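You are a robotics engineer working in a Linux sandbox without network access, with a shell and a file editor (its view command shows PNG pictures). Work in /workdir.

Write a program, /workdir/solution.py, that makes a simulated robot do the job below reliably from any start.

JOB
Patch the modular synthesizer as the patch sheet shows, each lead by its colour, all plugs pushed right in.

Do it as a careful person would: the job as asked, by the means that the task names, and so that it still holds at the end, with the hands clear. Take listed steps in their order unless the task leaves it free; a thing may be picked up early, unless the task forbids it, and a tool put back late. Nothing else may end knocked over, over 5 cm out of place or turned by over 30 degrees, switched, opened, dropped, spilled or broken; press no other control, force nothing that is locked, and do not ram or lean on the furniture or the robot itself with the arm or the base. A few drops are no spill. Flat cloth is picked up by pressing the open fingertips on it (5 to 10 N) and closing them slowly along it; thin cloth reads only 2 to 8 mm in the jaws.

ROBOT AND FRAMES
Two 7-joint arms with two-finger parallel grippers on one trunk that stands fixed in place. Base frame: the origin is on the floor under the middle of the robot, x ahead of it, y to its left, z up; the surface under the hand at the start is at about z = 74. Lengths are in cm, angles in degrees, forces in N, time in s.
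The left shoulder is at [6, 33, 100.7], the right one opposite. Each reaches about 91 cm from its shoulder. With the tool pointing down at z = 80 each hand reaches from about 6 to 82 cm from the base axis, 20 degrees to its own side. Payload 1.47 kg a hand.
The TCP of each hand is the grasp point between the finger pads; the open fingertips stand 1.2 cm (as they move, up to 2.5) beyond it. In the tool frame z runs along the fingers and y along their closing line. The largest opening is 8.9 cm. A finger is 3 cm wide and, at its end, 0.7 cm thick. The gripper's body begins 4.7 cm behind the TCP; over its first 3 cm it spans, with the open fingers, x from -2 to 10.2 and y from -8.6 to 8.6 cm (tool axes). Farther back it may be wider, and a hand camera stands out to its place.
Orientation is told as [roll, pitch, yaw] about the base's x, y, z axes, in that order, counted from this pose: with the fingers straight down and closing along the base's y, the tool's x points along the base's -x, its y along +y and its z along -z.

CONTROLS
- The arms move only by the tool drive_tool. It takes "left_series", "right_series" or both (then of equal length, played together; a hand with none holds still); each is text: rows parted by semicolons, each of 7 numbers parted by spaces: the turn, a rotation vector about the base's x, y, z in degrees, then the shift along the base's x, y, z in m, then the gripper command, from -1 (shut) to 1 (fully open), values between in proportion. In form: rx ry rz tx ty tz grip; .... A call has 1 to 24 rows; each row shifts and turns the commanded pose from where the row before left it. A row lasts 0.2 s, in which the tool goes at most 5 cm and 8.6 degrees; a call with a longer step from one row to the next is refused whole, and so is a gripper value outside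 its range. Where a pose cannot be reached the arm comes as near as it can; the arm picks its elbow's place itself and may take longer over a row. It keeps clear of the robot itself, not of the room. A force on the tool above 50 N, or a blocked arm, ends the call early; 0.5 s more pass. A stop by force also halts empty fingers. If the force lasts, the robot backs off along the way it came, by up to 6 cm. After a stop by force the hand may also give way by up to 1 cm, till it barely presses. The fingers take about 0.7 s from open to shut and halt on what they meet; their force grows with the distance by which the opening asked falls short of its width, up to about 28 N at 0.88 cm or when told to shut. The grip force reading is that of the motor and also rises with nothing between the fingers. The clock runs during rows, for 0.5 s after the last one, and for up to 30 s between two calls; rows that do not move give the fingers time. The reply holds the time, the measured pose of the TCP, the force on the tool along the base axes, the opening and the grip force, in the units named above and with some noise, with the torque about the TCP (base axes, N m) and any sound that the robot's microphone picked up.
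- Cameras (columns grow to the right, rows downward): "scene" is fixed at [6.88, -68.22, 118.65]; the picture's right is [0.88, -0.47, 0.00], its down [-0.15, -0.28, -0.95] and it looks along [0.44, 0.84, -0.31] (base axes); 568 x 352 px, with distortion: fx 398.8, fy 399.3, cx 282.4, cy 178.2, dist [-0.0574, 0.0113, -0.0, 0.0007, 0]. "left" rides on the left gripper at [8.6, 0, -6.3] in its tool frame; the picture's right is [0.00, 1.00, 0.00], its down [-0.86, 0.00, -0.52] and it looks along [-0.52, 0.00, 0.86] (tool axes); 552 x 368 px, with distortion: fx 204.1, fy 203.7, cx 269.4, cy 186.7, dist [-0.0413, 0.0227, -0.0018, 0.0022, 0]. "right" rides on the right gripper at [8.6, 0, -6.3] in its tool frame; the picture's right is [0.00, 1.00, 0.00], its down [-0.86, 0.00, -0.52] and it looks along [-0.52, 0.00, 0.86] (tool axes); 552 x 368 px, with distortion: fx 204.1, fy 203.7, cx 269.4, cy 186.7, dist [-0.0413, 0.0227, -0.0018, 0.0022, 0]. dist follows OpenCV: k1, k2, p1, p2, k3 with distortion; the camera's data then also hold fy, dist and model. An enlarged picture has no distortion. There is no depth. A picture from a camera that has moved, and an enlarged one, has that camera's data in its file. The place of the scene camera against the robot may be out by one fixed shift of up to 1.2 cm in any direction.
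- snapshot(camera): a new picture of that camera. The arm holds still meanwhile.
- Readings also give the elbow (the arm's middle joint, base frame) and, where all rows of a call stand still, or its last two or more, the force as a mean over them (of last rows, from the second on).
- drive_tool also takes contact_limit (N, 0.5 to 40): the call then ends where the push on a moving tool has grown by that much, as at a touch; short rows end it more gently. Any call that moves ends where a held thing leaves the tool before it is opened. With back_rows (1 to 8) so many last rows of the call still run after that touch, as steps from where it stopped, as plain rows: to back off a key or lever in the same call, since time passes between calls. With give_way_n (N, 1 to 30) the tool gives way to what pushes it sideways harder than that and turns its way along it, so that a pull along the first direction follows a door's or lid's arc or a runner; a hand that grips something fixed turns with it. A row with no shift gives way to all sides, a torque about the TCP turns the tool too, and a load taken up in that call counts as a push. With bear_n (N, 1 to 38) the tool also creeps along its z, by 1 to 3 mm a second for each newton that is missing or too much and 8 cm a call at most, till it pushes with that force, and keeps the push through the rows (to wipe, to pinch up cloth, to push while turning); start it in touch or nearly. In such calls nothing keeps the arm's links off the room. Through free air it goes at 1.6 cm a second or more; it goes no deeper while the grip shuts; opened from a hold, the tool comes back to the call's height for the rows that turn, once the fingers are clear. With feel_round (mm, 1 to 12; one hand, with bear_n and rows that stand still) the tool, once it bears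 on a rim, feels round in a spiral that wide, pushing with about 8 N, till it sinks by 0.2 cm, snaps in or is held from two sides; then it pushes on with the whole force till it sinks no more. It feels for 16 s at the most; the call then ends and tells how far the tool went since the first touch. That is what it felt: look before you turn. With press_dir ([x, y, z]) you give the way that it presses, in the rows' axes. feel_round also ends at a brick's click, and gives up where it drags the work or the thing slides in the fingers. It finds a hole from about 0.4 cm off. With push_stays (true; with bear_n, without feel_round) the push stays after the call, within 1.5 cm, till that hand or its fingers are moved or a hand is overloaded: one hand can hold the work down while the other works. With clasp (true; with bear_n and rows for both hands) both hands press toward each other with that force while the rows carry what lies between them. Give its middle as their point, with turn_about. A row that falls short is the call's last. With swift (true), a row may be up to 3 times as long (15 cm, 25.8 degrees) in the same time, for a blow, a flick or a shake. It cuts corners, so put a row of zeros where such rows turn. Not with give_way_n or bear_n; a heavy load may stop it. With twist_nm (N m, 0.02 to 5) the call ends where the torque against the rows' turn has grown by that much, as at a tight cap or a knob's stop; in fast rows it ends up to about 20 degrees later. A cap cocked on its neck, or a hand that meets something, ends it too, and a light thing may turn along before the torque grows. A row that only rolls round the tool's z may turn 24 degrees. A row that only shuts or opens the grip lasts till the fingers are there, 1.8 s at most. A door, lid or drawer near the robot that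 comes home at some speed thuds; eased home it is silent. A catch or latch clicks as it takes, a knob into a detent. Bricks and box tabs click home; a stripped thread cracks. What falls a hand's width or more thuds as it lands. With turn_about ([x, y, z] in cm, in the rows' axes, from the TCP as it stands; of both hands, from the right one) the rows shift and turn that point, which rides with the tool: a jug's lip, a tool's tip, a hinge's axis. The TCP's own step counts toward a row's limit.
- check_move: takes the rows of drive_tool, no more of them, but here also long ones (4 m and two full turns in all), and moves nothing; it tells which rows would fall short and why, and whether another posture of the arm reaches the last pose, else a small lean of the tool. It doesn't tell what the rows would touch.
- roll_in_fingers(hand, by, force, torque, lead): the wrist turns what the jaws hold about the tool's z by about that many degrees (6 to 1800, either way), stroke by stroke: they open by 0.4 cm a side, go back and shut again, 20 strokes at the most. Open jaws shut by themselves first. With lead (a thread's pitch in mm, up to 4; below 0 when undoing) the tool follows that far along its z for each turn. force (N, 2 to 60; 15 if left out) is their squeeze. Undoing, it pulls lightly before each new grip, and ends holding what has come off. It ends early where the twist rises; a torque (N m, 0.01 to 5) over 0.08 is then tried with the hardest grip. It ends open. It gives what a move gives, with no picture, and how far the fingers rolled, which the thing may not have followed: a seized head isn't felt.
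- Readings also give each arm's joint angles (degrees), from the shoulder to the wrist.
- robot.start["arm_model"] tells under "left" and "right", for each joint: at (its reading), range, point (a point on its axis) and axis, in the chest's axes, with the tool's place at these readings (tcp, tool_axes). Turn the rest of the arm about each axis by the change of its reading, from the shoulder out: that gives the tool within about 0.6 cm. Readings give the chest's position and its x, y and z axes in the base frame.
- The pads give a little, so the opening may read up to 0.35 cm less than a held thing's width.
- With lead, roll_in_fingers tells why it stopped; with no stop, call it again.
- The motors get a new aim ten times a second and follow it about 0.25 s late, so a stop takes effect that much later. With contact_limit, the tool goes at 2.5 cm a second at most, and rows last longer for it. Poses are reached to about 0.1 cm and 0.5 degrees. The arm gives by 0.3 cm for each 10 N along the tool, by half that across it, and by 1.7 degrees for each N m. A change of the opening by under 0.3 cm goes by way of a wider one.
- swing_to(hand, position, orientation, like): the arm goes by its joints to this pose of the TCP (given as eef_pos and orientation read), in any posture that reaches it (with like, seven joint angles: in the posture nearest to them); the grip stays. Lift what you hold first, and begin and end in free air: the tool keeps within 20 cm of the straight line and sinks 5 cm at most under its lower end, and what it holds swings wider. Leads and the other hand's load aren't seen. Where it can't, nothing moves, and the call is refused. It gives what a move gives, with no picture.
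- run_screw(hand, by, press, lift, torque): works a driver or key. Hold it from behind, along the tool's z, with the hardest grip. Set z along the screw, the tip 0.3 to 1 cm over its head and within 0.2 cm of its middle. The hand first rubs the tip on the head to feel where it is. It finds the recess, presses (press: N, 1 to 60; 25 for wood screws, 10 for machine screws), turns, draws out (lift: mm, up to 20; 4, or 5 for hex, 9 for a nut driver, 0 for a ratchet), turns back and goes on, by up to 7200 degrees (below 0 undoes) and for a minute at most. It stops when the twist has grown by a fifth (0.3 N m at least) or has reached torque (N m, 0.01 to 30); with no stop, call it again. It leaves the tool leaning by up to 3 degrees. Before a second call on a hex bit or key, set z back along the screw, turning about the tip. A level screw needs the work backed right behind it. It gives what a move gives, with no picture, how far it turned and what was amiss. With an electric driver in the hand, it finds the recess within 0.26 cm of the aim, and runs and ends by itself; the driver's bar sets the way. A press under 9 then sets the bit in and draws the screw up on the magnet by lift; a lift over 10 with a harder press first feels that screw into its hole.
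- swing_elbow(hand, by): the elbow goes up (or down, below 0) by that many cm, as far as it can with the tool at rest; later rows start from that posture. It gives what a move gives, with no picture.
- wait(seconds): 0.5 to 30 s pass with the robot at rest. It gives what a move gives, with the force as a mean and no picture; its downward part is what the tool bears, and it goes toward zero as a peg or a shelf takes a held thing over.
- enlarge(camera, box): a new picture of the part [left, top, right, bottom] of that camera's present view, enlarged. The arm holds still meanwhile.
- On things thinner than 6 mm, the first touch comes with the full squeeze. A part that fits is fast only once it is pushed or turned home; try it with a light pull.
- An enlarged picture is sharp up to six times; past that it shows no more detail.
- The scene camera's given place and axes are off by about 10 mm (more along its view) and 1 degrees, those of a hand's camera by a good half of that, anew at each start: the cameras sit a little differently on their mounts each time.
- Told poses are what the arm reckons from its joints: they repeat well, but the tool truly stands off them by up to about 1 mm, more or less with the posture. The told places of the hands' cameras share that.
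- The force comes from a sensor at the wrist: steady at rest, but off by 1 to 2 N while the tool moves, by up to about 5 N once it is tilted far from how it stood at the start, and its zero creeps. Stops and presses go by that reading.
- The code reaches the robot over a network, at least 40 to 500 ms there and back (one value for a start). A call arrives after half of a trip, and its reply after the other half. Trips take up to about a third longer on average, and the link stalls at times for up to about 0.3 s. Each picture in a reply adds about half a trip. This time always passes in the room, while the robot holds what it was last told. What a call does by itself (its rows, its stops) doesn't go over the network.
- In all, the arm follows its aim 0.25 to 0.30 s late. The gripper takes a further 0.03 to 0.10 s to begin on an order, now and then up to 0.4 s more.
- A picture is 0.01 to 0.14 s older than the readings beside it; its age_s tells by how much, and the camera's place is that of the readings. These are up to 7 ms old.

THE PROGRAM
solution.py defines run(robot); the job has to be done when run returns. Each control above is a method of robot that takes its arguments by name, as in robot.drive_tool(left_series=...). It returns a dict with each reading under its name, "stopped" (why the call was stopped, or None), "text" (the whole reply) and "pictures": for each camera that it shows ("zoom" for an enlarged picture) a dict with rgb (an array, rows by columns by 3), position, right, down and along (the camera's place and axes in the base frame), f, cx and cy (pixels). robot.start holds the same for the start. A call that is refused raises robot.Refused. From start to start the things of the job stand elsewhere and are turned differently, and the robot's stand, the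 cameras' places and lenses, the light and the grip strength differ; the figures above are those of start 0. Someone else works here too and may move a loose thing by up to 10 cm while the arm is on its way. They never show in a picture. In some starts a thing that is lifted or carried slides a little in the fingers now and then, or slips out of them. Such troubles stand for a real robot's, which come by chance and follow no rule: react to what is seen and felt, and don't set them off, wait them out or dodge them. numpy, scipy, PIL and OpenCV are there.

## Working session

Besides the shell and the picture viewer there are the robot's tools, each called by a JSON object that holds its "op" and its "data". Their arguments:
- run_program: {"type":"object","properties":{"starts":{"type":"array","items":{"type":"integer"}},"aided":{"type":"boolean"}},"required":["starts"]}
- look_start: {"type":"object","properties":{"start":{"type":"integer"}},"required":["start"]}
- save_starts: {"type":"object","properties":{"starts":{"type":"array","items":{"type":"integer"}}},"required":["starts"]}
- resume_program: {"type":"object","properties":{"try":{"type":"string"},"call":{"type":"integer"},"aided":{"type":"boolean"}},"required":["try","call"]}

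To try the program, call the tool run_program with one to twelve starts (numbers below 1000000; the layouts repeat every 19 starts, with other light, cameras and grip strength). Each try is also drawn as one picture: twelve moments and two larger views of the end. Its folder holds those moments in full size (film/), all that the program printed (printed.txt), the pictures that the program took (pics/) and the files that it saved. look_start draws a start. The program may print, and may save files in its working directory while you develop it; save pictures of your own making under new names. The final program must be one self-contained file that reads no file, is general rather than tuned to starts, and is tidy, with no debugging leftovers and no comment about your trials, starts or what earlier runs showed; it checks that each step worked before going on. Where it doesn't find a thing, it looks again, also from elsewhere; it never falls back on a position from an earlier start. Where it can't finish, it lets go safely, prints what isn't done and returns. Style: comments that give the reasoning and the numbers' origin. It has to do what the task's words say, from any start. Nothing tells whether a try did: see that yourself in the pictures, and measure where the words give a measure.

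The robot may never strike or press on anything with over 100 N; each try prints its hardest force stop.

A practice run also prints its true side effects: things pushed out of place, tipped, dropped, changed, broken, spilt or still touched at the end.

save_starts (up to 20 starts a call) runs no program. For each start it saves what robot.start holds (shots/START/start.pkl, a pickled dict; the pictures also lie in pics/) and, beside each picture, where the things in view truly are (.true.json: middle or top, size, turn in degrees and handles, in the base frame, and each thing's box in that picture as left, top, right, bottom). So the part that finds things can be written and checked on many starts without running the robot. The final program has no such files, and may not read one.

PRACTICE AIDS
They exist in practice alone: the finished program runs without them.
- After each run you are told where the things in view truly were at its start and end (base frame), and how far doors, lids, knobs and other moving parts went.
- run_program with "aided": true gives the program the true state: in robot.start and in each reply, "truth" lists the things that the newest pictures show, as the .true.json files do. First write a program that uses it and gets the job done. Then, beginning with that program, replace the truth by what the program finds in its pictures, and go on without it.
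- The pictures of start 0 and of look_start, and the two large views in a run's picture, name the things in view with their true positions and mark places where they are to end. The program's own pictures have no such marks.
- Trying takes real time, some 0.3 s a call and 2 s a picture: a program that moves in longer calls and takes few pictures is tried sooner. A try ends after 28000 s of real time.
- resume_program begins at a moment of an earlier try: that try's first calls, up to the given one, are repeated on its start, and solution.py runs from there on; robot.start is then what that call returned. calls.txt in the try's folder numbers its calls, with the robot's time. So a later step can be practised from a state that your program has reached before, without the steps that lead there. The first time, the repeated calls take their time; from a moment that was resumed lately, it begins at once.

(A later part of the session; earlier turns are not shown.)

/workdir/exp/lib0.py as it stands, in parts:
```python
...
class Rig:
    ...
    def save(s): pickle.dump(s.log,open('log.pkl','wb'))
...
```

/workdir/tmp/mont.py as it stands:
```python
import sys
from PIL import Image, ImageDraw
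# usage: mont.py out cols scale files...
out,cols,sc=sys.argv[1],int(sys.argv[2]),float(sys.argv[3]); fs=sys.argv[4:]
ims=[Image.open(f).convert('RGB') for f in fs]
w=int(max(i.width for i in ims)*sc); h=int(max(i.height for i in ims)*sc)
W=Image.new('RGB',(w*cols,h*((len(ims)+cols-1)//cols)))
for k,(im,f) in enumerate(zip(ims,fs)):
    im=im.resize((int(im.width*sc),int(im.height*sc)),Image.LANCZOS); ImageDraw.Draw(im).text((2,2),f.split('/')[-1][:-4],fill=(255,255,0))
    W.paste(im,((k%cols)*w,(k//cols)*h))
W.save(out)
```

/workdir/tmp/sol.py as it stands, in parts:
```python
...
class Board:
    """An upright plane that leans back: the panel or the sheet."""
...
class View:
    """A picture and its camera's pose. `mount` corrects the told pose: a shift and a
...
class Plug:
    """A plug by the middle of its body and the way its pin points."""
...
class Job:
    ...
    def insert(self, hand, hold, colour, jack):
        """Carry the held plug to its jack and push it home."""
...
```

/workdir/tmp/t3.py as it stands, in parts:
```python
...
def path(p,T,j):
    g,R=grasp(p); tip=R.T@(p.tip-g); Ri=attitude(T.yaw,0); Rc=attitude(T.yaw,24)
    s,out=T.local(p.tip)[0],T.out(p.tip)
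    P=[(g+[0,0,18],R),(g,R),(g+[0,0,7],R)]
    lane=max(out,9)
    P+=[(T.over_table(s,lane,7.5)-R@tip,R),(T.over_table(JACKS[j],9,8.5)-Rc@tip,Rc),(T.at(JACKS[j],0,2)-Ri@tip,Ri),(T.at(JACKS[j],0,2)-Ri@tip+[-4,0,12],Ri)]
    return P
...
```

```bash
cd /workdir; cut -c1-250 runs/009_start0/log.txt
```

```text
3 t0 sheet score=0.73 patch={'yellow': [1, 5], 'red': [3, 4], 'blue': [6, 9], 'green': [8, 10]}
4 t5 travel side=left margin=4.00 direct=4.00 joints=[  47.74  -43.42  -25.46  115.81  -17.72  104.03 -115.78]
6 t8 travel side=right margin=4.00 direct=4.00 joints=[   8.06  -36.51   -4.7   116.82   -2.84   99.58 -136.17]
7 t11 travel side=left margin=4.00 direct=4.00 joints=[  87.91   -5.12  -67.49  115.66   -7.19   61.74 -158.11]
9 t14 travel side=left margin=4.00 direct=4.00 joints=[ 27.81  -5.64   3.03 122.56 -22.13  59.41 -94.97]
11 t16 travel side=left margin=4.00 direct=4.00 joints=[ 52.81 -32.11 -19.22 152.33 -57.05  42.32 -99.09]
13 t19 travel side=left margin=4.00 direct=1.75 joints=[  79.26  -37.69  -57.69  136.98  -37.86   49.52 -168.18]
17 t23 calibrated side=left n=4 mount=[-0.32  0.16  0.18 -0.46  0.4  -0.48] origin=[50.32 14.67 80.13] yaw=-2.04 wall=63.92
17 t23 travel side=left margin=3.92 direct=3.00 joints=[  69.37  -34.21  -71.99  120.3   -33.7    74.51 -170.63]
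19 t26 survey view=019_left colour=yellow plugs=[(50.60 42.43 74.53 y21.1 d0.0 s0.92) (47.72 45.97 74.53 y22.4 d0.0 s0.91)] seated={} TRUE [47.82 46.02 74.5 ] y24 d0 [50.62 42.42 74.5 ] y24 d0
19 t26 re-lay side=left spot=(41.95 26.98 74.53 y28.0 d0.0 s1.00)
19 t26 travel side=left margin=0.77 direct=-99.00 joints=[  98.01   73.43 -121.05  143.96   67.39   72.61  -30.79]
25 t55 fit views=[023_zoom 025_zoom] colour=yellow rough=(47.72 45.97 74.53 y22.4 d0.0 s0.91) plug=(47.91 45.79 74.46 y23.6 d0.7 s0.83) TRUE [47.82 46.02 74.5 ] y24 d0 [50.62 42.42 74.5 ] y24 d0
29 t61 grasp touched=True sunk=-0.04 flat=True opening=1.06 off=[-0.03 -0.    0.03]
33 t70 travel side=left margin=2.78 direct=4.00 joints=[  88.58   86.36 -125.58  129.05   62.92  114.27  130.38]
36 t77 survey view=036_left colour=yellow plugs=[(41.70 26.87 74.53 y27.6 d0.0 s0.93) (38.99 29.37 74.53 y79.2 d0.0 s0.86)] seated={} TRUE [41.93 27.   74.6 ] y29 d3 [39.16 29.6  74.5 ] y78 d0
36 t77 re-lay side=left spot=(38.84 24.09 74.53 y28.0 d0.0 s1.00)
36 t77 travel side=left margin=3.48 direct=3.48 joints=[ 104.54   79.43 -113.69  122.99   48.04   89.4    53.65]
40 t113 fit views=[038_zoom 040_zoom] colour=yellow rough=(38.99 29.37 74.53 y79.2 d0.0 s0.86) plug=(39.21 29.56 74.59 y77.7 d-0.9 s0.83) TRUE [41.93 27.   74.6 ] y29 d3 [39.16 29.6  74.5 ] y78 d0
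44 t119 grasp touched=True sunk=0.07 flat=True opening=1.06 off=[ 0.01 -0.02 -0.06]
48 t128 travel side=left margin=2.67 direct=4.00 joints=[  96.86   87.87 -127.72  132.93   60.71  114.99  134.52]
51 t134 survey view=051_left colour=yellow plugs=[(39.08 18.34 74.53 y-10.2 d0.0 s0.93) (38.43 24.05 74.53 y30.1 d0.0 s0.91)] seated={} TRUE [39.3  18.53 74.6 ] y-8 d2 [38.73 24.2  74.5 ] y31 d0
51 !! yellow: the yellow plug lies where no hand can take it
53 t162 travel side=left margin=4.00 direct=4.00 joints=[ 100.1    88.19 -127.29  131.56   61.86  115.61  139.35]
55 t164 survey view=055_left colour=yellow plugs=[(39.06 18.36 74.53 y-10.1 d0.0 s0.93) (38.46 24.04 74.53 y30.7 d0.0 s0.92)] seated={} TRUE [39.3  18.53 74.6 ] y-8 d2 [38.73 24.2  74.5 ] y31 d0
55 !! yellow: the yellow plug lies where no hand can take it
57 t191 travel side=left margin=4.00 direct=4.00 joints=[ 100.44   87.75 -127.13  131.61   61.65  115.16  139.56]
59 t193 survey view=059_left colour=yellow plugs=[(39.07 18.37 74.53 y-9.3 d0.0 s0.94) (38.46 24.07 74.53 y30.5 d0.0 s0.92)] seated={} TRUE [39.3  18.53 74.6 ] y-8 d2 [38.73 24.2  74.5 ] y31 d0
59 !! yellow: the yellow plug lies where no hand can take it
61 t222 travel side=left margin=4.00 direct=4.00 joints=[ 100.09   88.15 -127.27  131.57   61.84  115.57  139.33]
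63 t223 survey view=063_left colour=yellow plugs=[(39.11 18.37 74.53 y-9.8 d0.0 s0.94) (38.47 24.04 74.53 y30.4 d0.0 s0.92)] seated={} TRUE [39.3  18.53 74.6 ] y-8 d2 [38.73 24.2  74.5 ] y31 d0
63 !! yellow: the yellow plug lies where no hand can take it
65 t253 travel side=left margin=4.00 direct=4.00 joints=[ 101.43   89.96 -125.42  122.57   69.02  119.22  151.26]
67 t255 survey view=067_left colour=red plugs=[(40.08 12.56 74.53 y9.1 d0.0 s0.97) (40.59 16.83 74.53 y7.5 d0.0 s0.97)] seated={} TRUE [40.9  16.97 74.5 ] y8 d0 [40.4  12.67 74.5 ] y9 d0
67 t255 re-lay side=left spot=(41.42 11.99 74.53 y-12.0 d0.0 s1.00)
67 t255 travel side=left margin=3.93 direct=3.93 joints=[ 137.92   87.11 -120.16  140.41   63.95   82.32    0.43]
72 t278 fit views=[070_zoom 072_zoom] colour=red rough=(40.59 16.83 74.53 y7.5 d0.0 s0.97) plug=(40.92 16.81 74.60 y7.1 d-1.4 s0.85) TRUE [40.9  16.97 74.5 ] y8 d0 [40.4  12.67 74.5 ] y9 d0
72 !! red: the red plug does not lie as it seemed
74 t280 travel side=left margin=4.00 direct=4.00 joints=[ 103.63   86.39 -124.12  124.64   65.88  115.14  150.37]
77 t287 survey view=077_left colour=red plugs=[(40.66 16.84 74.53 y7.8 d0.0 s0.97) (40.12 12.60 74.53 y8.1 d0.0 s0.97)] seated={} TRUE [40.9  16.97 74.5 ] y8 d0 [40.4  12.67 74.5 ] y9 d0
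77 t287 re-lay side=left spot=(40.78 -6.00 74.53 y8.0 d0.0 s1.00)
77 t287 travel side=left margin=3.26 direct=3.23 joints=[ 150.42   65.98 -118.93  142.48   48.46   63.36   11.67]
82 t309 fit views=[080_zoom 082_zoom] colour=red rough=(40.66 16.84 74.53 y7.8 d0.0 s0.97) plug=(40.93 16.79 74.65 y7.2 d-1.1 s0.85) TRUE [40.9  16.97 74.5 ] y8 d0 [40.4  12.67 74.5 ] y9 d0
84 !! red: the fingers came down on something
86 t315 travel side=left margin=3.26 direct=4.00 joints=[ 101.52   89.14 -125.39  124.31   67.44  118.04  149.18]
89 t321 survey view=089_left colour=red plugs=[(40.64 16.86 74.53 y6.5 d0.0 s0.98) (40.15 12.59 74.53 y8.2 d0.0 s0.97)] seated={} TRUE [40.9  16.97 74.5 ] y8 d0 [40.4  12.67 74.5 ] y9 d0
89 t321 re-lay side=left spot=(40.78 -6.00 74.53 y8.0 d0.0 s1.00)
89 t321 travel side=left margin=3.06 direct=3.04 joints=[ 150.89   66.43 -119.39  143.09   49.04   63.48   10.02]
94 t343 fit views=[092_zoom 094_zoom] colour=red rough=(40.64 16.86 74.53 y6.5 d0.0 s0.98) plug=(40.93 16.82 74.54 y7.2 d-1.4 s0.84) TRUE [40.9  16.97 74.5 ] y8 d0 [40.4  12.67 74.5 ] y9 d0
96 !! red: the fingers came down on something
98 t349 travel side=left margin=3.27 direct=4.00 joints=[ 101.52   89.14 -125.39  124.3    67.44  118.03  149.18]
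101 t356 survey view=101_left colour=red plugs=[(40.64 16.88 74.53 y7.0 d0.0 s0.97) (40.12 12.57 74.53 y7.9 d0.0 s0.96)] seated={} TRUE [40.9  16.97 74.5 ] y8 d0 [40.4  12.67 74.5 ] y9 d0
101 t356 re-lay side=left spot=(40.78 -6.00 74.53 y8.0 d0.0 s1.00)
101 t356 travel side=left margin=3.10 direct=3.08 joints=[ 150.91   65.97 -119.27  142.92   48.53   63.19   10.88]
106 t377 fit views=[104_zoom 106_zoom] colour=red rough=(40.64 16.88 74.53 y7.0 d0.0 s0.97) plug=(40.92 16.79 74.51 y7.2 d-1.3 s0.84) TRUE [40.9  16.97 74.5 ] y8 d0 [40.4  12.67 74.5 ] y9 d0
108 !! red: the fingers came down on something
110 t382 travel side=left margin=3.26 direct=4.00 joints=[ 101.71   88.93 -125.3   124.35   67.31  117.81  149.27]
113 t389 survey view=113_left colour=red plugs=[(40.65 16.85 74.53 y6.9 d0.0 s0.97) (40.11 12.60 74.53 y8.3 d0.0 s0.96)] seated={} TRUE [40.9  16.97 74.5 ] y8 d0 [40.4  12.67 74.5 ] y9 d0
113 t389 re-lay side=left spot=(40.78 -6.00 74.53 y8.0 d0.0 s1.00)
113 t389 travel side=left margin=3.11 direct=3.07 joints=[ 150.93   66.   -119.28  142.93   48.59   63.21   10.75]
118 t410 fit views=[116_zoom 118_zoom] colour=red rough=(40.65 16.85 74.53 y6.9 d0.0 s0.97) plug=(40.93 16.81 74.63 y7.3 d-0.9 s0.84) TRUE [40.9  16.97 74.5 ] y8 d0 [40.4  12.67 74.5 ] y9 d0
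120 !! red: the fingers came down on something
122 t416 travel side=left margin=3.23 direct=4.00 joints=[ 101.87   88.71 -125.19  124.37   67.18  117.57  149.35]
125 t423 survey view=125_left colour=red plugs=[(40.60 16.85 74.53 y7.2 d0.0 s0.97) (40.08 12.59 74.53 y8.6 d0.0 s0.96)] seated={} TRUE [40.9  16.98 74.5 ] y7 d0 [40.4  12.67 74.5 ] y9 d0
125 t423 re-lay side=left spot=(40.78 -6.00 74.53 y8.0 d0.0 s1.00)
125 t423 travel side=left margin=3.04 direct=3.02 joints=[ 151.46   65.18 -119.35  142.98   47.75   62.58   11.63]
130 t444 fit views=[128_zoom 130_zoom] colour=red rough=(40.60 16.85 74.53 y7.2 d0.0 s0.97) plug=(40.92 16.80 74.57 y6.9 d-1.9 s0.83) TRUE [40.9  16.98 74.5 ] y7 d0 [40.4  12.67 74.5 ] y9 d0
132 !! red: the fingers came down on something
134 t450 travel side=left margin=2.72 direct=4.00 joints=[ 167.97   -0.95 -122.41  113.81   -0.88   65.69 -136.14]
137 t456 survey view=137_left colour=blue plugs=[(39.58 -1.28 74.53 y-6.0 d0.0 s0.98) (38.76 3.22 74.53 y-3.1 d0.0 s0.97)] seated={} TRUE [39.    3.31 74.5 ] y-4 d0 [39.9  -1.19 74.5 ] y-4 d0
137 t456 re-lay side=left spot=(38.10 3.10 74.53 y28.0 d0.0 s1.00)
137 t456 travel side=left margin=4.00 direct=-99.00 joints=[109.67 -56.84 -47.01 147.14 -62.52  79.24  87.  ]
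143 t468 fit views=[141_zoom 143_zoom] colour=blue rough=(38.76 3.22 74.53 y-3.1 d0.0 s0.97) plug=(39.17 3.08 74.39 y-4.6 d-0.4 s0.82) TRUE [39.    3.31 74.5 ] y-4 d0 [39.9  -1.19 74.5 ] y-4 d0
147 t475 grasp touched=True sunk=-0.24 flat=True opening=1.06 off=[-0.02 -0.07  0.25]
151 t482 travel side=left margin=4.00 direct=-99.00 joints=[ -67.63   17.53  117.07  121.93  -16.92   67.18 -124.77]
155 t490 survey view=155_left colour=blue plugs=[(37.81 3.11 74.53 y21.4 d0.0 s0.97) (39.85 -1.59 74.53 y12.2 d0.0 s0.97)] seated={} TRUE [37.91  3.23 74.5 ] y21 d0 [39.91 -1.54 74.5 ] y13 d0
155 t490 choice side=left colour=blue jack=6 plug=(37.81 3.11 74.53 y21.4 d0.0 s0.97) merit=14.44
155 t490 travel side=left margin=4.00 direct=3.14 joints=[-94.27  29.99 157.15 142.61 -38.09  68.95 -77.8 ]
159 t496 fit views=[157_zoom 159_zoom] colour=blue rough=(37.81 3.11 74.53 y21.4 d0.0 s0.97) plug=(37.88 3.14 74.58 y20.9 d0.7 s0.81) TRUE [37.91  3.23 74.5 ] y21 d0 [39.91 -1.54 74.5 ] y13 d0
163 t503 grasp touched=True sunk=-0.01 flat=True opening=1.06 off=[ 0.04  0.01 -0.  ]
165 t506 in hand view=165_zoom colour=blue plug=(38.55 13.66 81.00 y-1.8 d-0.3 s1.00) TRUE [38.5  13.71 80.9 ] y-2 d0 [38.85  0.33 74.5 ] y-41 d0
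167 t509 stand-off view=167_zoom seen=B jack=6 d=[0.03 0.02 0.  ]
168 t509 in hand view=168_zoom colour=blue plug=(46.38 13.27 81.89 y-2.0 d24.2 s1.00) TRUE [46.3  13.43 81.8 ] y-8 d24 [39.23  1.09 74.7 ] y-71 d9
169 t509 scene view=169_zoom
171 t513 try offset=(0, 0) touched=False tip=[-0.02 -0.   -0.64] force=[0.09 0.35 2.89]
      172 ['heard: snap']
172 t516 in depth=1.46 force=[-0.26  2.35 11.68] snap=True
176 t521 pushed gain=0.02 force=[ 2.08 -0.41  2.15] opening=1.06 snap=False
178 t524 travel side=left margin=3.07 direct=4.00 joints=[ -69.52   41.83  114.24  125.12  -38.41   78.2  -121.22]
180 t525 survey view=180_left colour=blue plugs=[(39.43 1.28 74.53 y-76.4 d0.0 s0.99)] seated={6: 'blue'} TRUE [49.   13.33 80.6 ] y-8 d24 [39.56  1.19 74.6 ] y-77 d4
180 t525 choice side=right colour=blue jack=9 plug=(39.43 1.28 74.53 y-76.4 d0.0 s0.99) merit=5.97
180 t525 travel side=left margin=4.00 direct=1.99 joints=[-137.37   41.9   156.8   116.04  -15.66  103.   -118.7 ]
183 t529 travel side=right margin=4.00 direct=4.00 joints=[  46.86   30.38   -1.29   71.93   -3.17   74.37 -131.41]
185 t533 travel side=right margin=2.56 direct=0.93 joints=[ 32.04  47.94  48.82  55.91 -51.79  97.54 -63.24]
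189 t537 travel side=right margin=3.32 direct=2.13 joints=[ 13.42  29.41  63.43  99.47 -66.9   77.37 -71.8 ]
193 t541 travel side=right margin=4.00 direct=4.00 joints=[ -19.1    42.08   86.48  103.36  -59.8    65.42 -125.24]
195 t543 calibrated side=right n=4 mount=[-0.21 -0.31 -1.41 -0.19  0.06 -0.09] origin=[50.37 14.8  80.1 ] yaw=-1.74 wall=63.92
195 t543 travel side=right margin=4.00 direct=4.00 joints=[ 27.65  38.04  42.19  69.31 -39.   100.8  -36.76]
199 t549 fit views=[197_zoom 199_zoom] colour=blue rough=(39.43 1.28 74.53 y-76.4 d0.0 s0.99) plug=(39.59 1.25 74.60 y-74.6 d3.6 s0.76) TRUE [49.   13.33 80.6 ] y-8 d24 [39.56  1.19 74.6 ] y-77 d4
203 t556 grasp touched=True sunk=0.05 flat=True opening=1.1 off=[-0.01 -0.04 -0.04]
205 t560 in hand view=205_zoom colour=blue plug=(38.28 4.71 81.01 y-1.8 d0.2 s1.00) TRUE [49.   13.23 80.6 ] y-8 d24 [38.3   4.72 81.1 ] y-6 d4
207 t562 stand-off view=207_zoom seen=B jack=9 d=[ 0.02 -0.02  0.05]
208 t562 in hand view=208_zoom colour=blue plug=(46.09 4.41 81.81 y-1.5 d23.9 s1.00) TRUE [49.   13.23 80.6 ] y-8 d24 [46.11  4.37 81.7 ] y-21 d27
209 t562 scene view=209_zoom
211 t566 try offset=(0, 0) touched=True tip=[-0.01  0.05 -0.14] force=[0.22 0.27 0.88]
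214 t571 try offset=(0, 0.25) touched=True tip=[ 0.    0.15 -0.59] force=[-0.05 -2.46 -2.84]
215 t574 in depth=0.81 force=[ 1.03 -2.09  0.02] snap=False
219 t579 pushed gain=0.20 force=[-0.25  0.12  1.7 ] opening=1.06 snap=False
221 t581 travel side=right margin=1.68 direct=4.00 joints=[ -64.92    5.19   84.11  113.66   -5.66   65.92 -156.76]
223 t584 survey view=223_right colour=green plugs=[(49.24 -23.18 74.53 y-19.2 d0.0 s0.90) (51.76 -19.37 74.53 y-18.2 d0.0 s0.87)] seated={6: 'blue', 9: 'blue'} TRUE [ 51.71 -19.43  74.5 ] y-19 d0 [ 49.21 -23.24  74.5 ] y-18 d0
223 t584 choice side=right colour=green jack=8 plug=(51.76 -19.37 74.53 y-18.2 d0.0 s0.87) merit=31.33
223 t584 travel side=right margin=3.65 direct=-99.00 joints=[-66.81  26.27 109.43 125.14 -53.24  62.47 -94.23]
229 t590 fit views=[227_zoom 229_zoom] colour=green rough=(51.76 -19.37 74.53 y-18.2 d0.0 s0.87) plug=(51.63 -19.26 74.67 y-18.8 d0.9 s0.77) TRUE [ 51.71 -19.43  74.5 ] y-19 d0 [ 49.21 -23.24  74.5 ] y-18 d0
233 t597 grasp touched=True sunk=0.12 flat=True opening=1.06 off=[ 0.02  0.05 -0.13]
236 t603 in hand view=236_zoom colour=green plug=(38.28 7.63 83.43 y-1.4 d-0.1 s1.00) TRUE [38.4   7.61 83.4 ] y-2 d0 [33.02 -8.62 74.5 ] y-65 d0
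238 t606 stand-off view=238_zoom seen=B jack=8 d=[-0.03  0.03  0.07]
239 t606 in hand view=239_zoom colour=green plug=(46.27 7.45 81.95 y-1.8 d24.2 s1.00) TRUE [46.3   7.41 81.7 ] y-2 d24 [33.5 -7.  74.6] y-91 d1
240 t606 scene view=240_zoom
242 t610 try offset=(0, 0) touched=True tip=[ 0.02 -0.01 -0.02] force=[ 0.2  -0.09 -0.05]
245 t615 try offset=(0, 0.25) touched=True tip=[ 0.02  0.17 -0.58] force=[ 0.55 -1.79  0.83]
      246 ['heard: snap']
246 t618 in depth=1.24 force=[ 0.31 -2.58 -0.83] snap=True
250 t623 pushed gain=0.01 force=[ 0.85 -0.82  1.36] opening=1.1 snap=False
252 t625 travel side=right margin=4.00 direct=4.00 joints=[-118.23   48.67  149.45  115.05  -23.63  107.84 -107.14]
253 t629 travel side=left margin=4.00 direct=4.00 joints=[-101.34    9.07  139.18  121.8    -6.51   65.24 -140.83]
255 t632 survey view=255_left colour=green plugs=[(33.72 -6.96 74.53 y-97.6 d0.0 s1.00)] seated={6: 'blue', 9: 'blue', 8: 'green'} TRUE [48.8   7.31 80.6 ] y-2 d24 [33.94 -6.9  74.7 ] y-101 d8
255 t632 choice side=right colour=green jack=10 plug=(33.72 -6.96 74.53 y-97.6 d0.0 s1.00) merit=11.53
255 t632 travel side=left margin=4.00 direct=4.00 joints=[-141.79   40.75  158.88  116.2   -13.92  102.24 -121.12]
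256 t636 travel side=right margin=4.00 direct=-4.74 joints=[-55.68  -2.68 115.96 111.79  -6.55  89.35 -21.16]
262 t641 fit views=[260_zoom 262_zoom] colour=green rough=(33.72 -6.96 74.53 y-97.6 d0.0 s1.00) plug=(33.96 -6.93 74.65 y-95.8 d6.8 s0.78) TRUE [48.8   7.31 80.6 ] y-2 d24 [33.94 -6.9  74.7 ] y-101 d8
266 t648 grasp touched=False sunk=0.07 flat=False opening=1.1 off=[0.01 0.07 0.07]
267 !! green: stopped in row 14 (right hand): the held thing left the tool; the commanded pose is now the measured one
269 t653 travel side=right margin=4.00 direct=4.00 joints=[ -70.12   36.11  125.12  131.59  -30.16   73.58 -107.99]
271 t656 survey view=271_right colour=green plugs=[(35.07 -2.15 74.53 y-91.5 d0.0 s0.87)] seated={6: 'blue', 9: 'blue', 8: 'green'} TRUE [48.8   7.31 80.6 ] y-2 d24 [35.02 -2.3  74.7 ] y-95 d11
271 t656 choice side=right colour=green jack=10 plug=(35.07 -2.15 74.53 y-91.5 d0.0 s0.87) merit=6.70
271 t656 travel side=right margin=4.00 direct=4.00 joints=[ 16.86  29.58  46.66  82.88 -31.21  98.84 -23.45]
275 t662 fit views=[273_zoom 275_zoom] colour=green rough=(35.07 -2.15 74.53 y-91.5 d0.0 s0.87) plug=(34.95 -2.23 74.76 y-87.3 d10.4 s0.73) TRUE [48.8   7.31 80.6 ] y-2 d24 [35.02 -2.3  74.7 ] y-95 d11
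279 t668 grasp touched=False sunk=0.06 flat=False opening=1.06 off=[ 0.02  0.09 -0.05]
281 t673 in hand view=281_zoom colour=green plug=(38.14 1.75 81.04 y-1.6 d0.2 s1.00) TRUE [48.8   7.31 80.6 ] y-2 d24 [38.2   1.71 81.  ] y-3 d1
283 t676 stand-off view=283_zoom seen=B jack=10 d=[-0.02  0.01  0.06]
284 t676 in hand view=284_zoom colour=green plug=(46.01 1.32 81.84 y-1.6 d23.9 s1.00) TRUE [48.8   7.31 80.6 ] y-2 d24 [46.01  1.36 81.8 ] y-18 d25
285 t676 scene view=285_zoom
287 t680 try offset=(0, 0) touched=True tip=[ 0.02  0.   -0.14] force=[ 0.92 -0.36  0.57]
290 t684 try offset=(0, 0.25) touched=True tip=[ 0.07  0.11 -0.23] force=[ 0.53 -1.27  0.4 ]
293 t689 try offset=(0, -0.25) touched=True tip=[ 0.02 -0.35 -0.03] force=[ 0.03 -0.82  0.62]
296 t694 try offset=(0.2, 0) touched=False tip=[ 0.1   0.05 -0.6 ] force=[-2.1   0.65  0.25]
      297 ['heard: snap']
297 t696 in depth=1.42 force=[ 0.51 -0.01  7.64] snap=True
301 t702 pushed gain=0.02 force=[ 0.   -0.27 -0.12] opening=1.06 snap=False
303 t704 travel side=right margin=3.37 direct=4.00 joints=[-134.69   42.72  155.61  115.97  -16.75  103.53 -117.12]
304 t708 travel side=left margin=4.00 direct=4.00 joints=[ -92.54   25.04  116.45  115.18  -22.82   77.6  -150.36]
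306 t710 final view=306_zoom seated={6: 'blue', 9: 'blue', 8: 'green', 10: 'green'}
306 t710 travel side=left margin=4.00 direct=4.00 joints=[ -89.36   -6.71  119.34  102.15    6.07   74.64 -153.22]
308 t712 final view=308_zoom seated={6: 'blue', 9: 'blue', 8: 'green', 10: 'green'}
308 t712 travel side=left margin=4.00 direct=2.12 joints=[-142.42   40.59  159.19  116.22  -13.67  102.14 -121.46]
```

View /workdir/runs/009_start0/film.png

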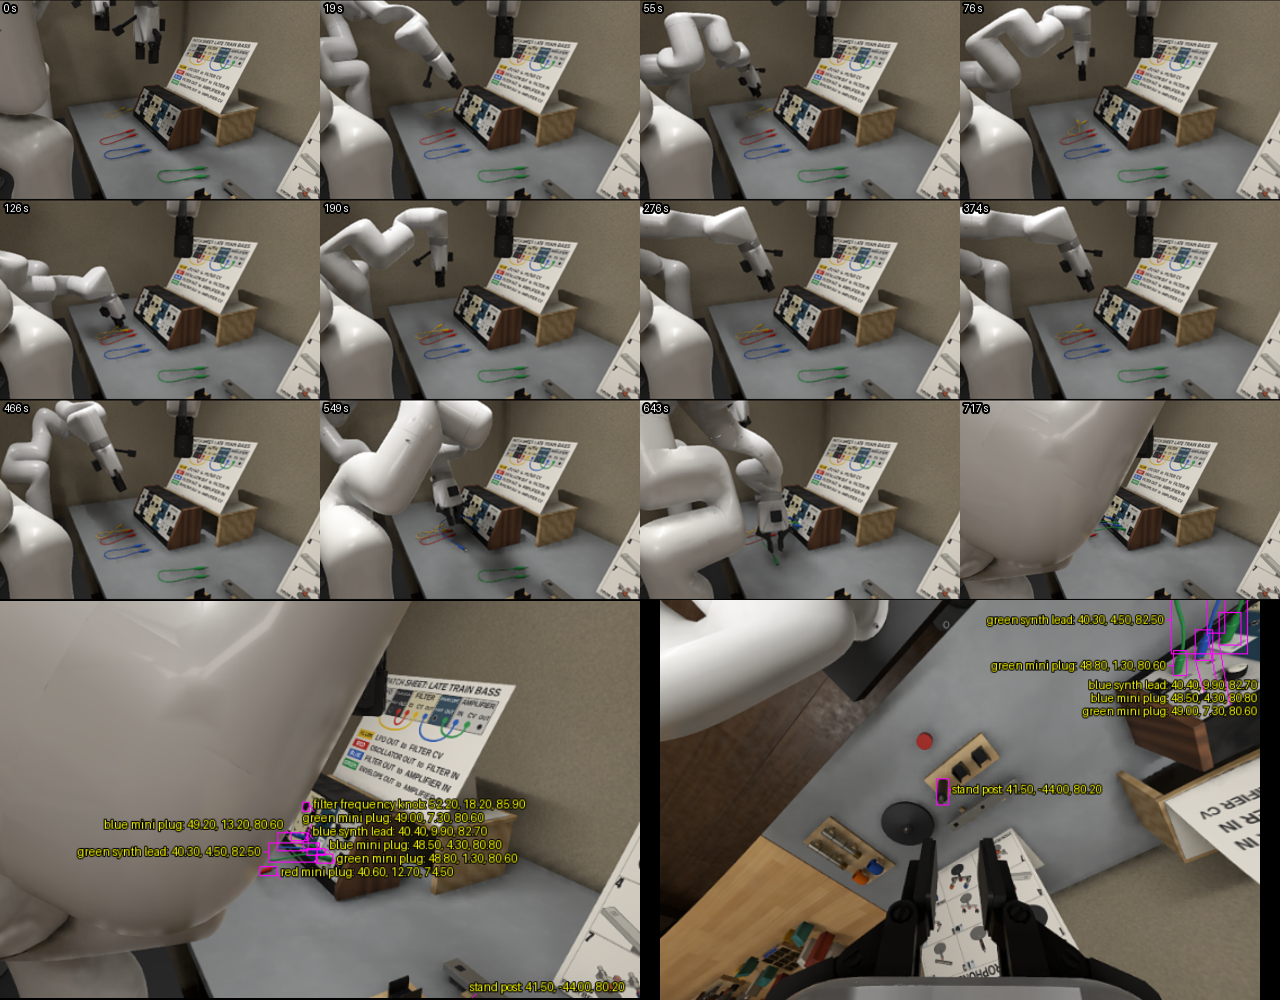

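```bash
cd /workdir; cd runs/009_start0/pics; python3 ../../../tmp/mont.py ../../../tmp/m.png 4 0.85 165_zoom.png 167_zoom.png 168_zoom.png 169_zoom.png 205_zoom.png 207_zoom.png 208_zoom.png 209_zoom.png 236_zoom.png 238_zoom.png 239_zoom.png 240_zoom.png 281_zoom.png 283_zoom.png 284_zoom.png 285_zoom.png 255_left.png 271_right.png 306_zoom.png 308_zoom.png; cat 168_zoom.json; sed -n 165,178p ../calls.txt
```

```text
165 506.6 s enlarge
166 508.8 s drive_tool
167 508.9 s enlarge
168 509.0 s enlarge
169 509.2 s enlarge
170 510.2 s drive_tool
171 513.2 s drive_tool
172 515.8 s drive_tool
173 517.2 s drive_tool
174 518.2 s drive_tool
175 519.4 s drive_tool
176 521.2 s drive_tool
177 522.2 s drive_tool
178 523.5 s drive_toolTraceback (most recent call last):
  File "/workdir/runs/009_start0/pics/../../../tmp/mont.py", line 5, in <module>
    ims=[Image.open(f).convert('RGB') for f in fs]
         ~~~~~~~~~~^^^
    fp = builtins.open(filename, "rb")
FileNotFoundError: [Errno 2] No such file or directory: '168_zoom.png'
cat: 168_zoom.json: No such file or directory
```

View /workdir/tmp/m.png

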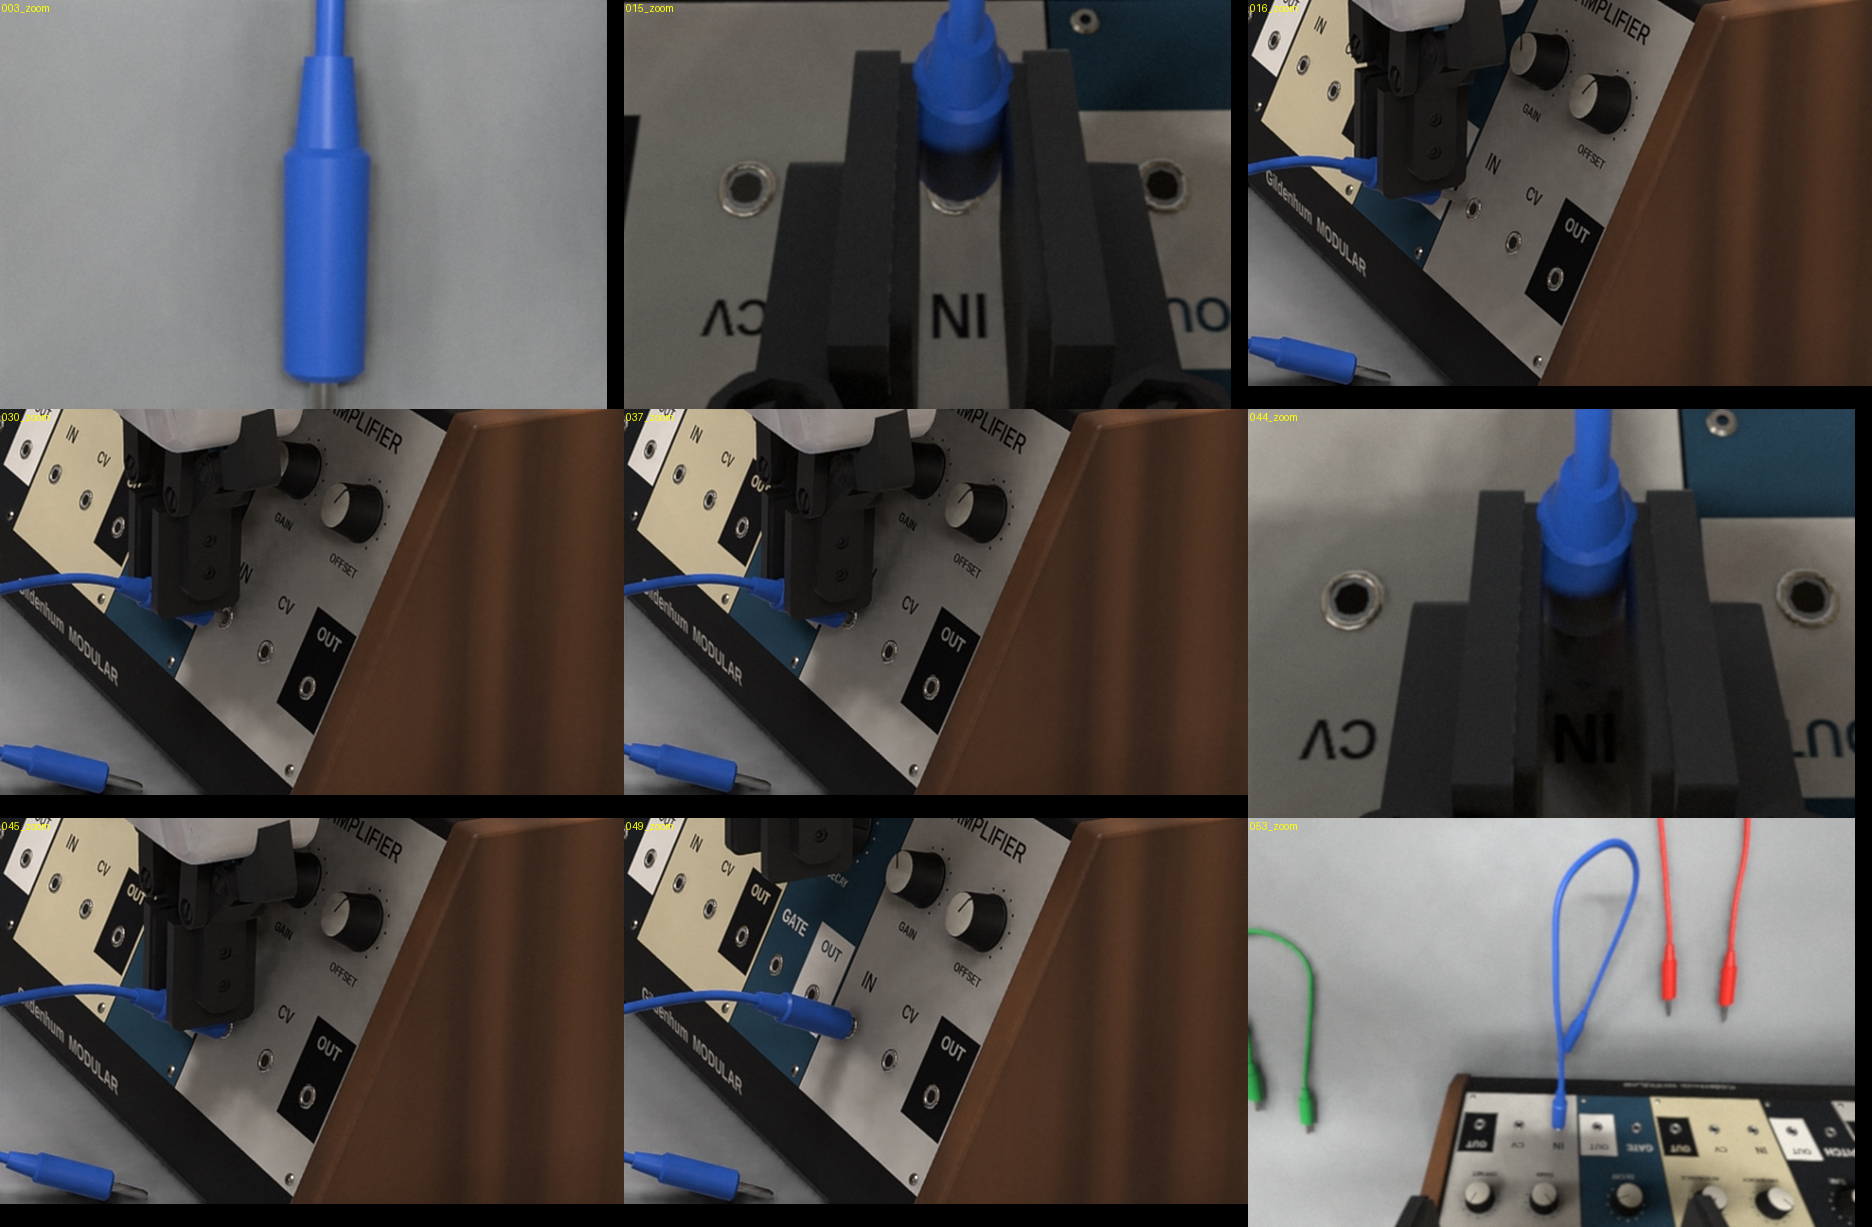

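```bash
cd /workdir; ls runs/009_start0/pics/*.png | xargs -n1 basename | tr '\n' ' '; du -sh runs/009_start0; df -h /workdir | tail -1
```

```text
000_left.png 000_right.png 000_scene.png 001_left.png 002_right.png 003_zoom.png 011_zoom.png 013_zoom.png 015_zoom.png 020_zoom.png 023_left.png 028_zoom.png 031_zoom.png 045_left.png 048_zoom.png 050_zoom.png 064_left.png 069_left.png 074_left.png 079_left.png 084_left.png 088_zoom.png 090_zoom.png 095_left.png 099_zoom.png 101_zoom.png 108_left.png 112_zoom.png 114_zoom.png 121_left.png 125_zoom.png 127_zoom.png 134_left.png 138_zoom.png 140_zoom.png 147_left.png 151_zoom.png 153_zoom.png 160_left.png 165_zoom.png 167_zoom.png 179_left.png 182_zoom.png 184_zoom.png 190_zoom.png 192_zoom.png 193_zoom.png 194_zoom.png 206_left.png 211_zoom.png 215_zoom.png 219_zoom.png 221_zoom.png 223_zoom.png 226_zoom.png 232_zoom.png 234_zoom.png 235_zoom.png 236_zoom.png 251_right.png 255_zoom.png 257_zoom.png 264_zoom.png 266_zoom.png 267_zoom.png 268_zoom.png 284_left.png 289_zoom.png 291_zoom.png 301_right.png 303_zoom.png 305_zoom.png 311_zoom.png 313_zoom.png 314_zoom.png 315_zoom.png 337_zoom.png 339_zoom.png 25M	runs/009_start0
/dev/vda        252G  1.6G   80G   2% /
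```

```bash
cd /workdir; cat > tmp/L.py <<'E'
import sys,glob,pickle,os; sys.path.insert(0,'/workdir/tmp')
from sol import *
from PIL import Image, ImageDraw
np.set_printoptions(precision=2,suppress=True,linewidth=170)
def rundir(r): return glob.glob(f'/workdir/runs/{int(r):03d}_*')[0]
def files(r):
    d=rundir(r); calls=[int(l.split()[0]) for l in open(d+'/calls.txt') if l.split()[-1] in('enlarge','snapshot')]
    fs=[f for f in sorted(glob.glob(d+'/pics/*.png'),key=lambda f:int(os.path.basename(f).split('_')[0])) if '/000_' not in f]
    return dict(zip(calls,fs))
def load(r):
    F=files(r); L=pickle.load(open(rundir(r)+'/log.pkl','rb'))
    def back(v):
        if isinstance(v,list): return [back(x) for x in v]
        if isinstance(v,dict) and 'view' in v:
            p=dict(v['view']); p['rgb']=np.array(Image.open(F[int(p['file'].split('_')[0])]).convert('RGB')); w=View(p); w.eye,w.axes=v['eye'],v['axes']; return w
        if isinstance(v,dict) and 'plug' in v: return Plug(*v['plug'])
        if isinstance(v,dict) and 'board' in v:
            b=Board([0,0,0],0,0); b.__dict__.update(v['board']); return b
        return v
    return [(t,c,{k:back(v) for k,v in kw.items()}) for t,c,kw in L]
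def montage(ims,labels,cols,sc,out='/workdir/tmp/m.png'):
    ims=[Image.fromarray(np.ascontiguousarray(i)) if isinstance(i,np.ndarray) else i for i in ims]
    w=int(max(i.width for i in ims)*sc); h=int(max(i.height for i in ims)*sc)
    W=Image.new('RGB',(w*cols,h*((len(ims)+cols-1)//cols)))
    for k,(im,f) in enumerate(zip(ims,labels)):
        im=im.resize((int(im.width*sc),int(im.height*sc)),Image.LANCZOS); ImageDraw.Draw(im).text((2,2),str(f),fill=(255,0,255))
        W.paste(im,((k%cols)*w,(k//cols)*h))
    W.save(out)
if __name__=='__main__':   # L.py cols scale run:call,call ...
    if os.path.exists('/workdir/tmp/m.png'): os.remove('/workdir/tmp/m.png')
    ims=[];lab=[]
    for a in sys.argv[3:]:
        r,cs=a.split(':'); F=files(r)
        for c in cs.split(','): ims.append(Image.open(F[int(c)]).convert('RGB')); lab.append(f'{r}:{c}')
    montage(ims,lab,int(sys.argv[1]),float(sys.argv[2]))
E
python3 tmp/L.py 4 0.85 9:165,167,168,169,205,207,208,209,236,238,239,240,281,283,284,285,255,271,306,308
```

```text
(no output)
```

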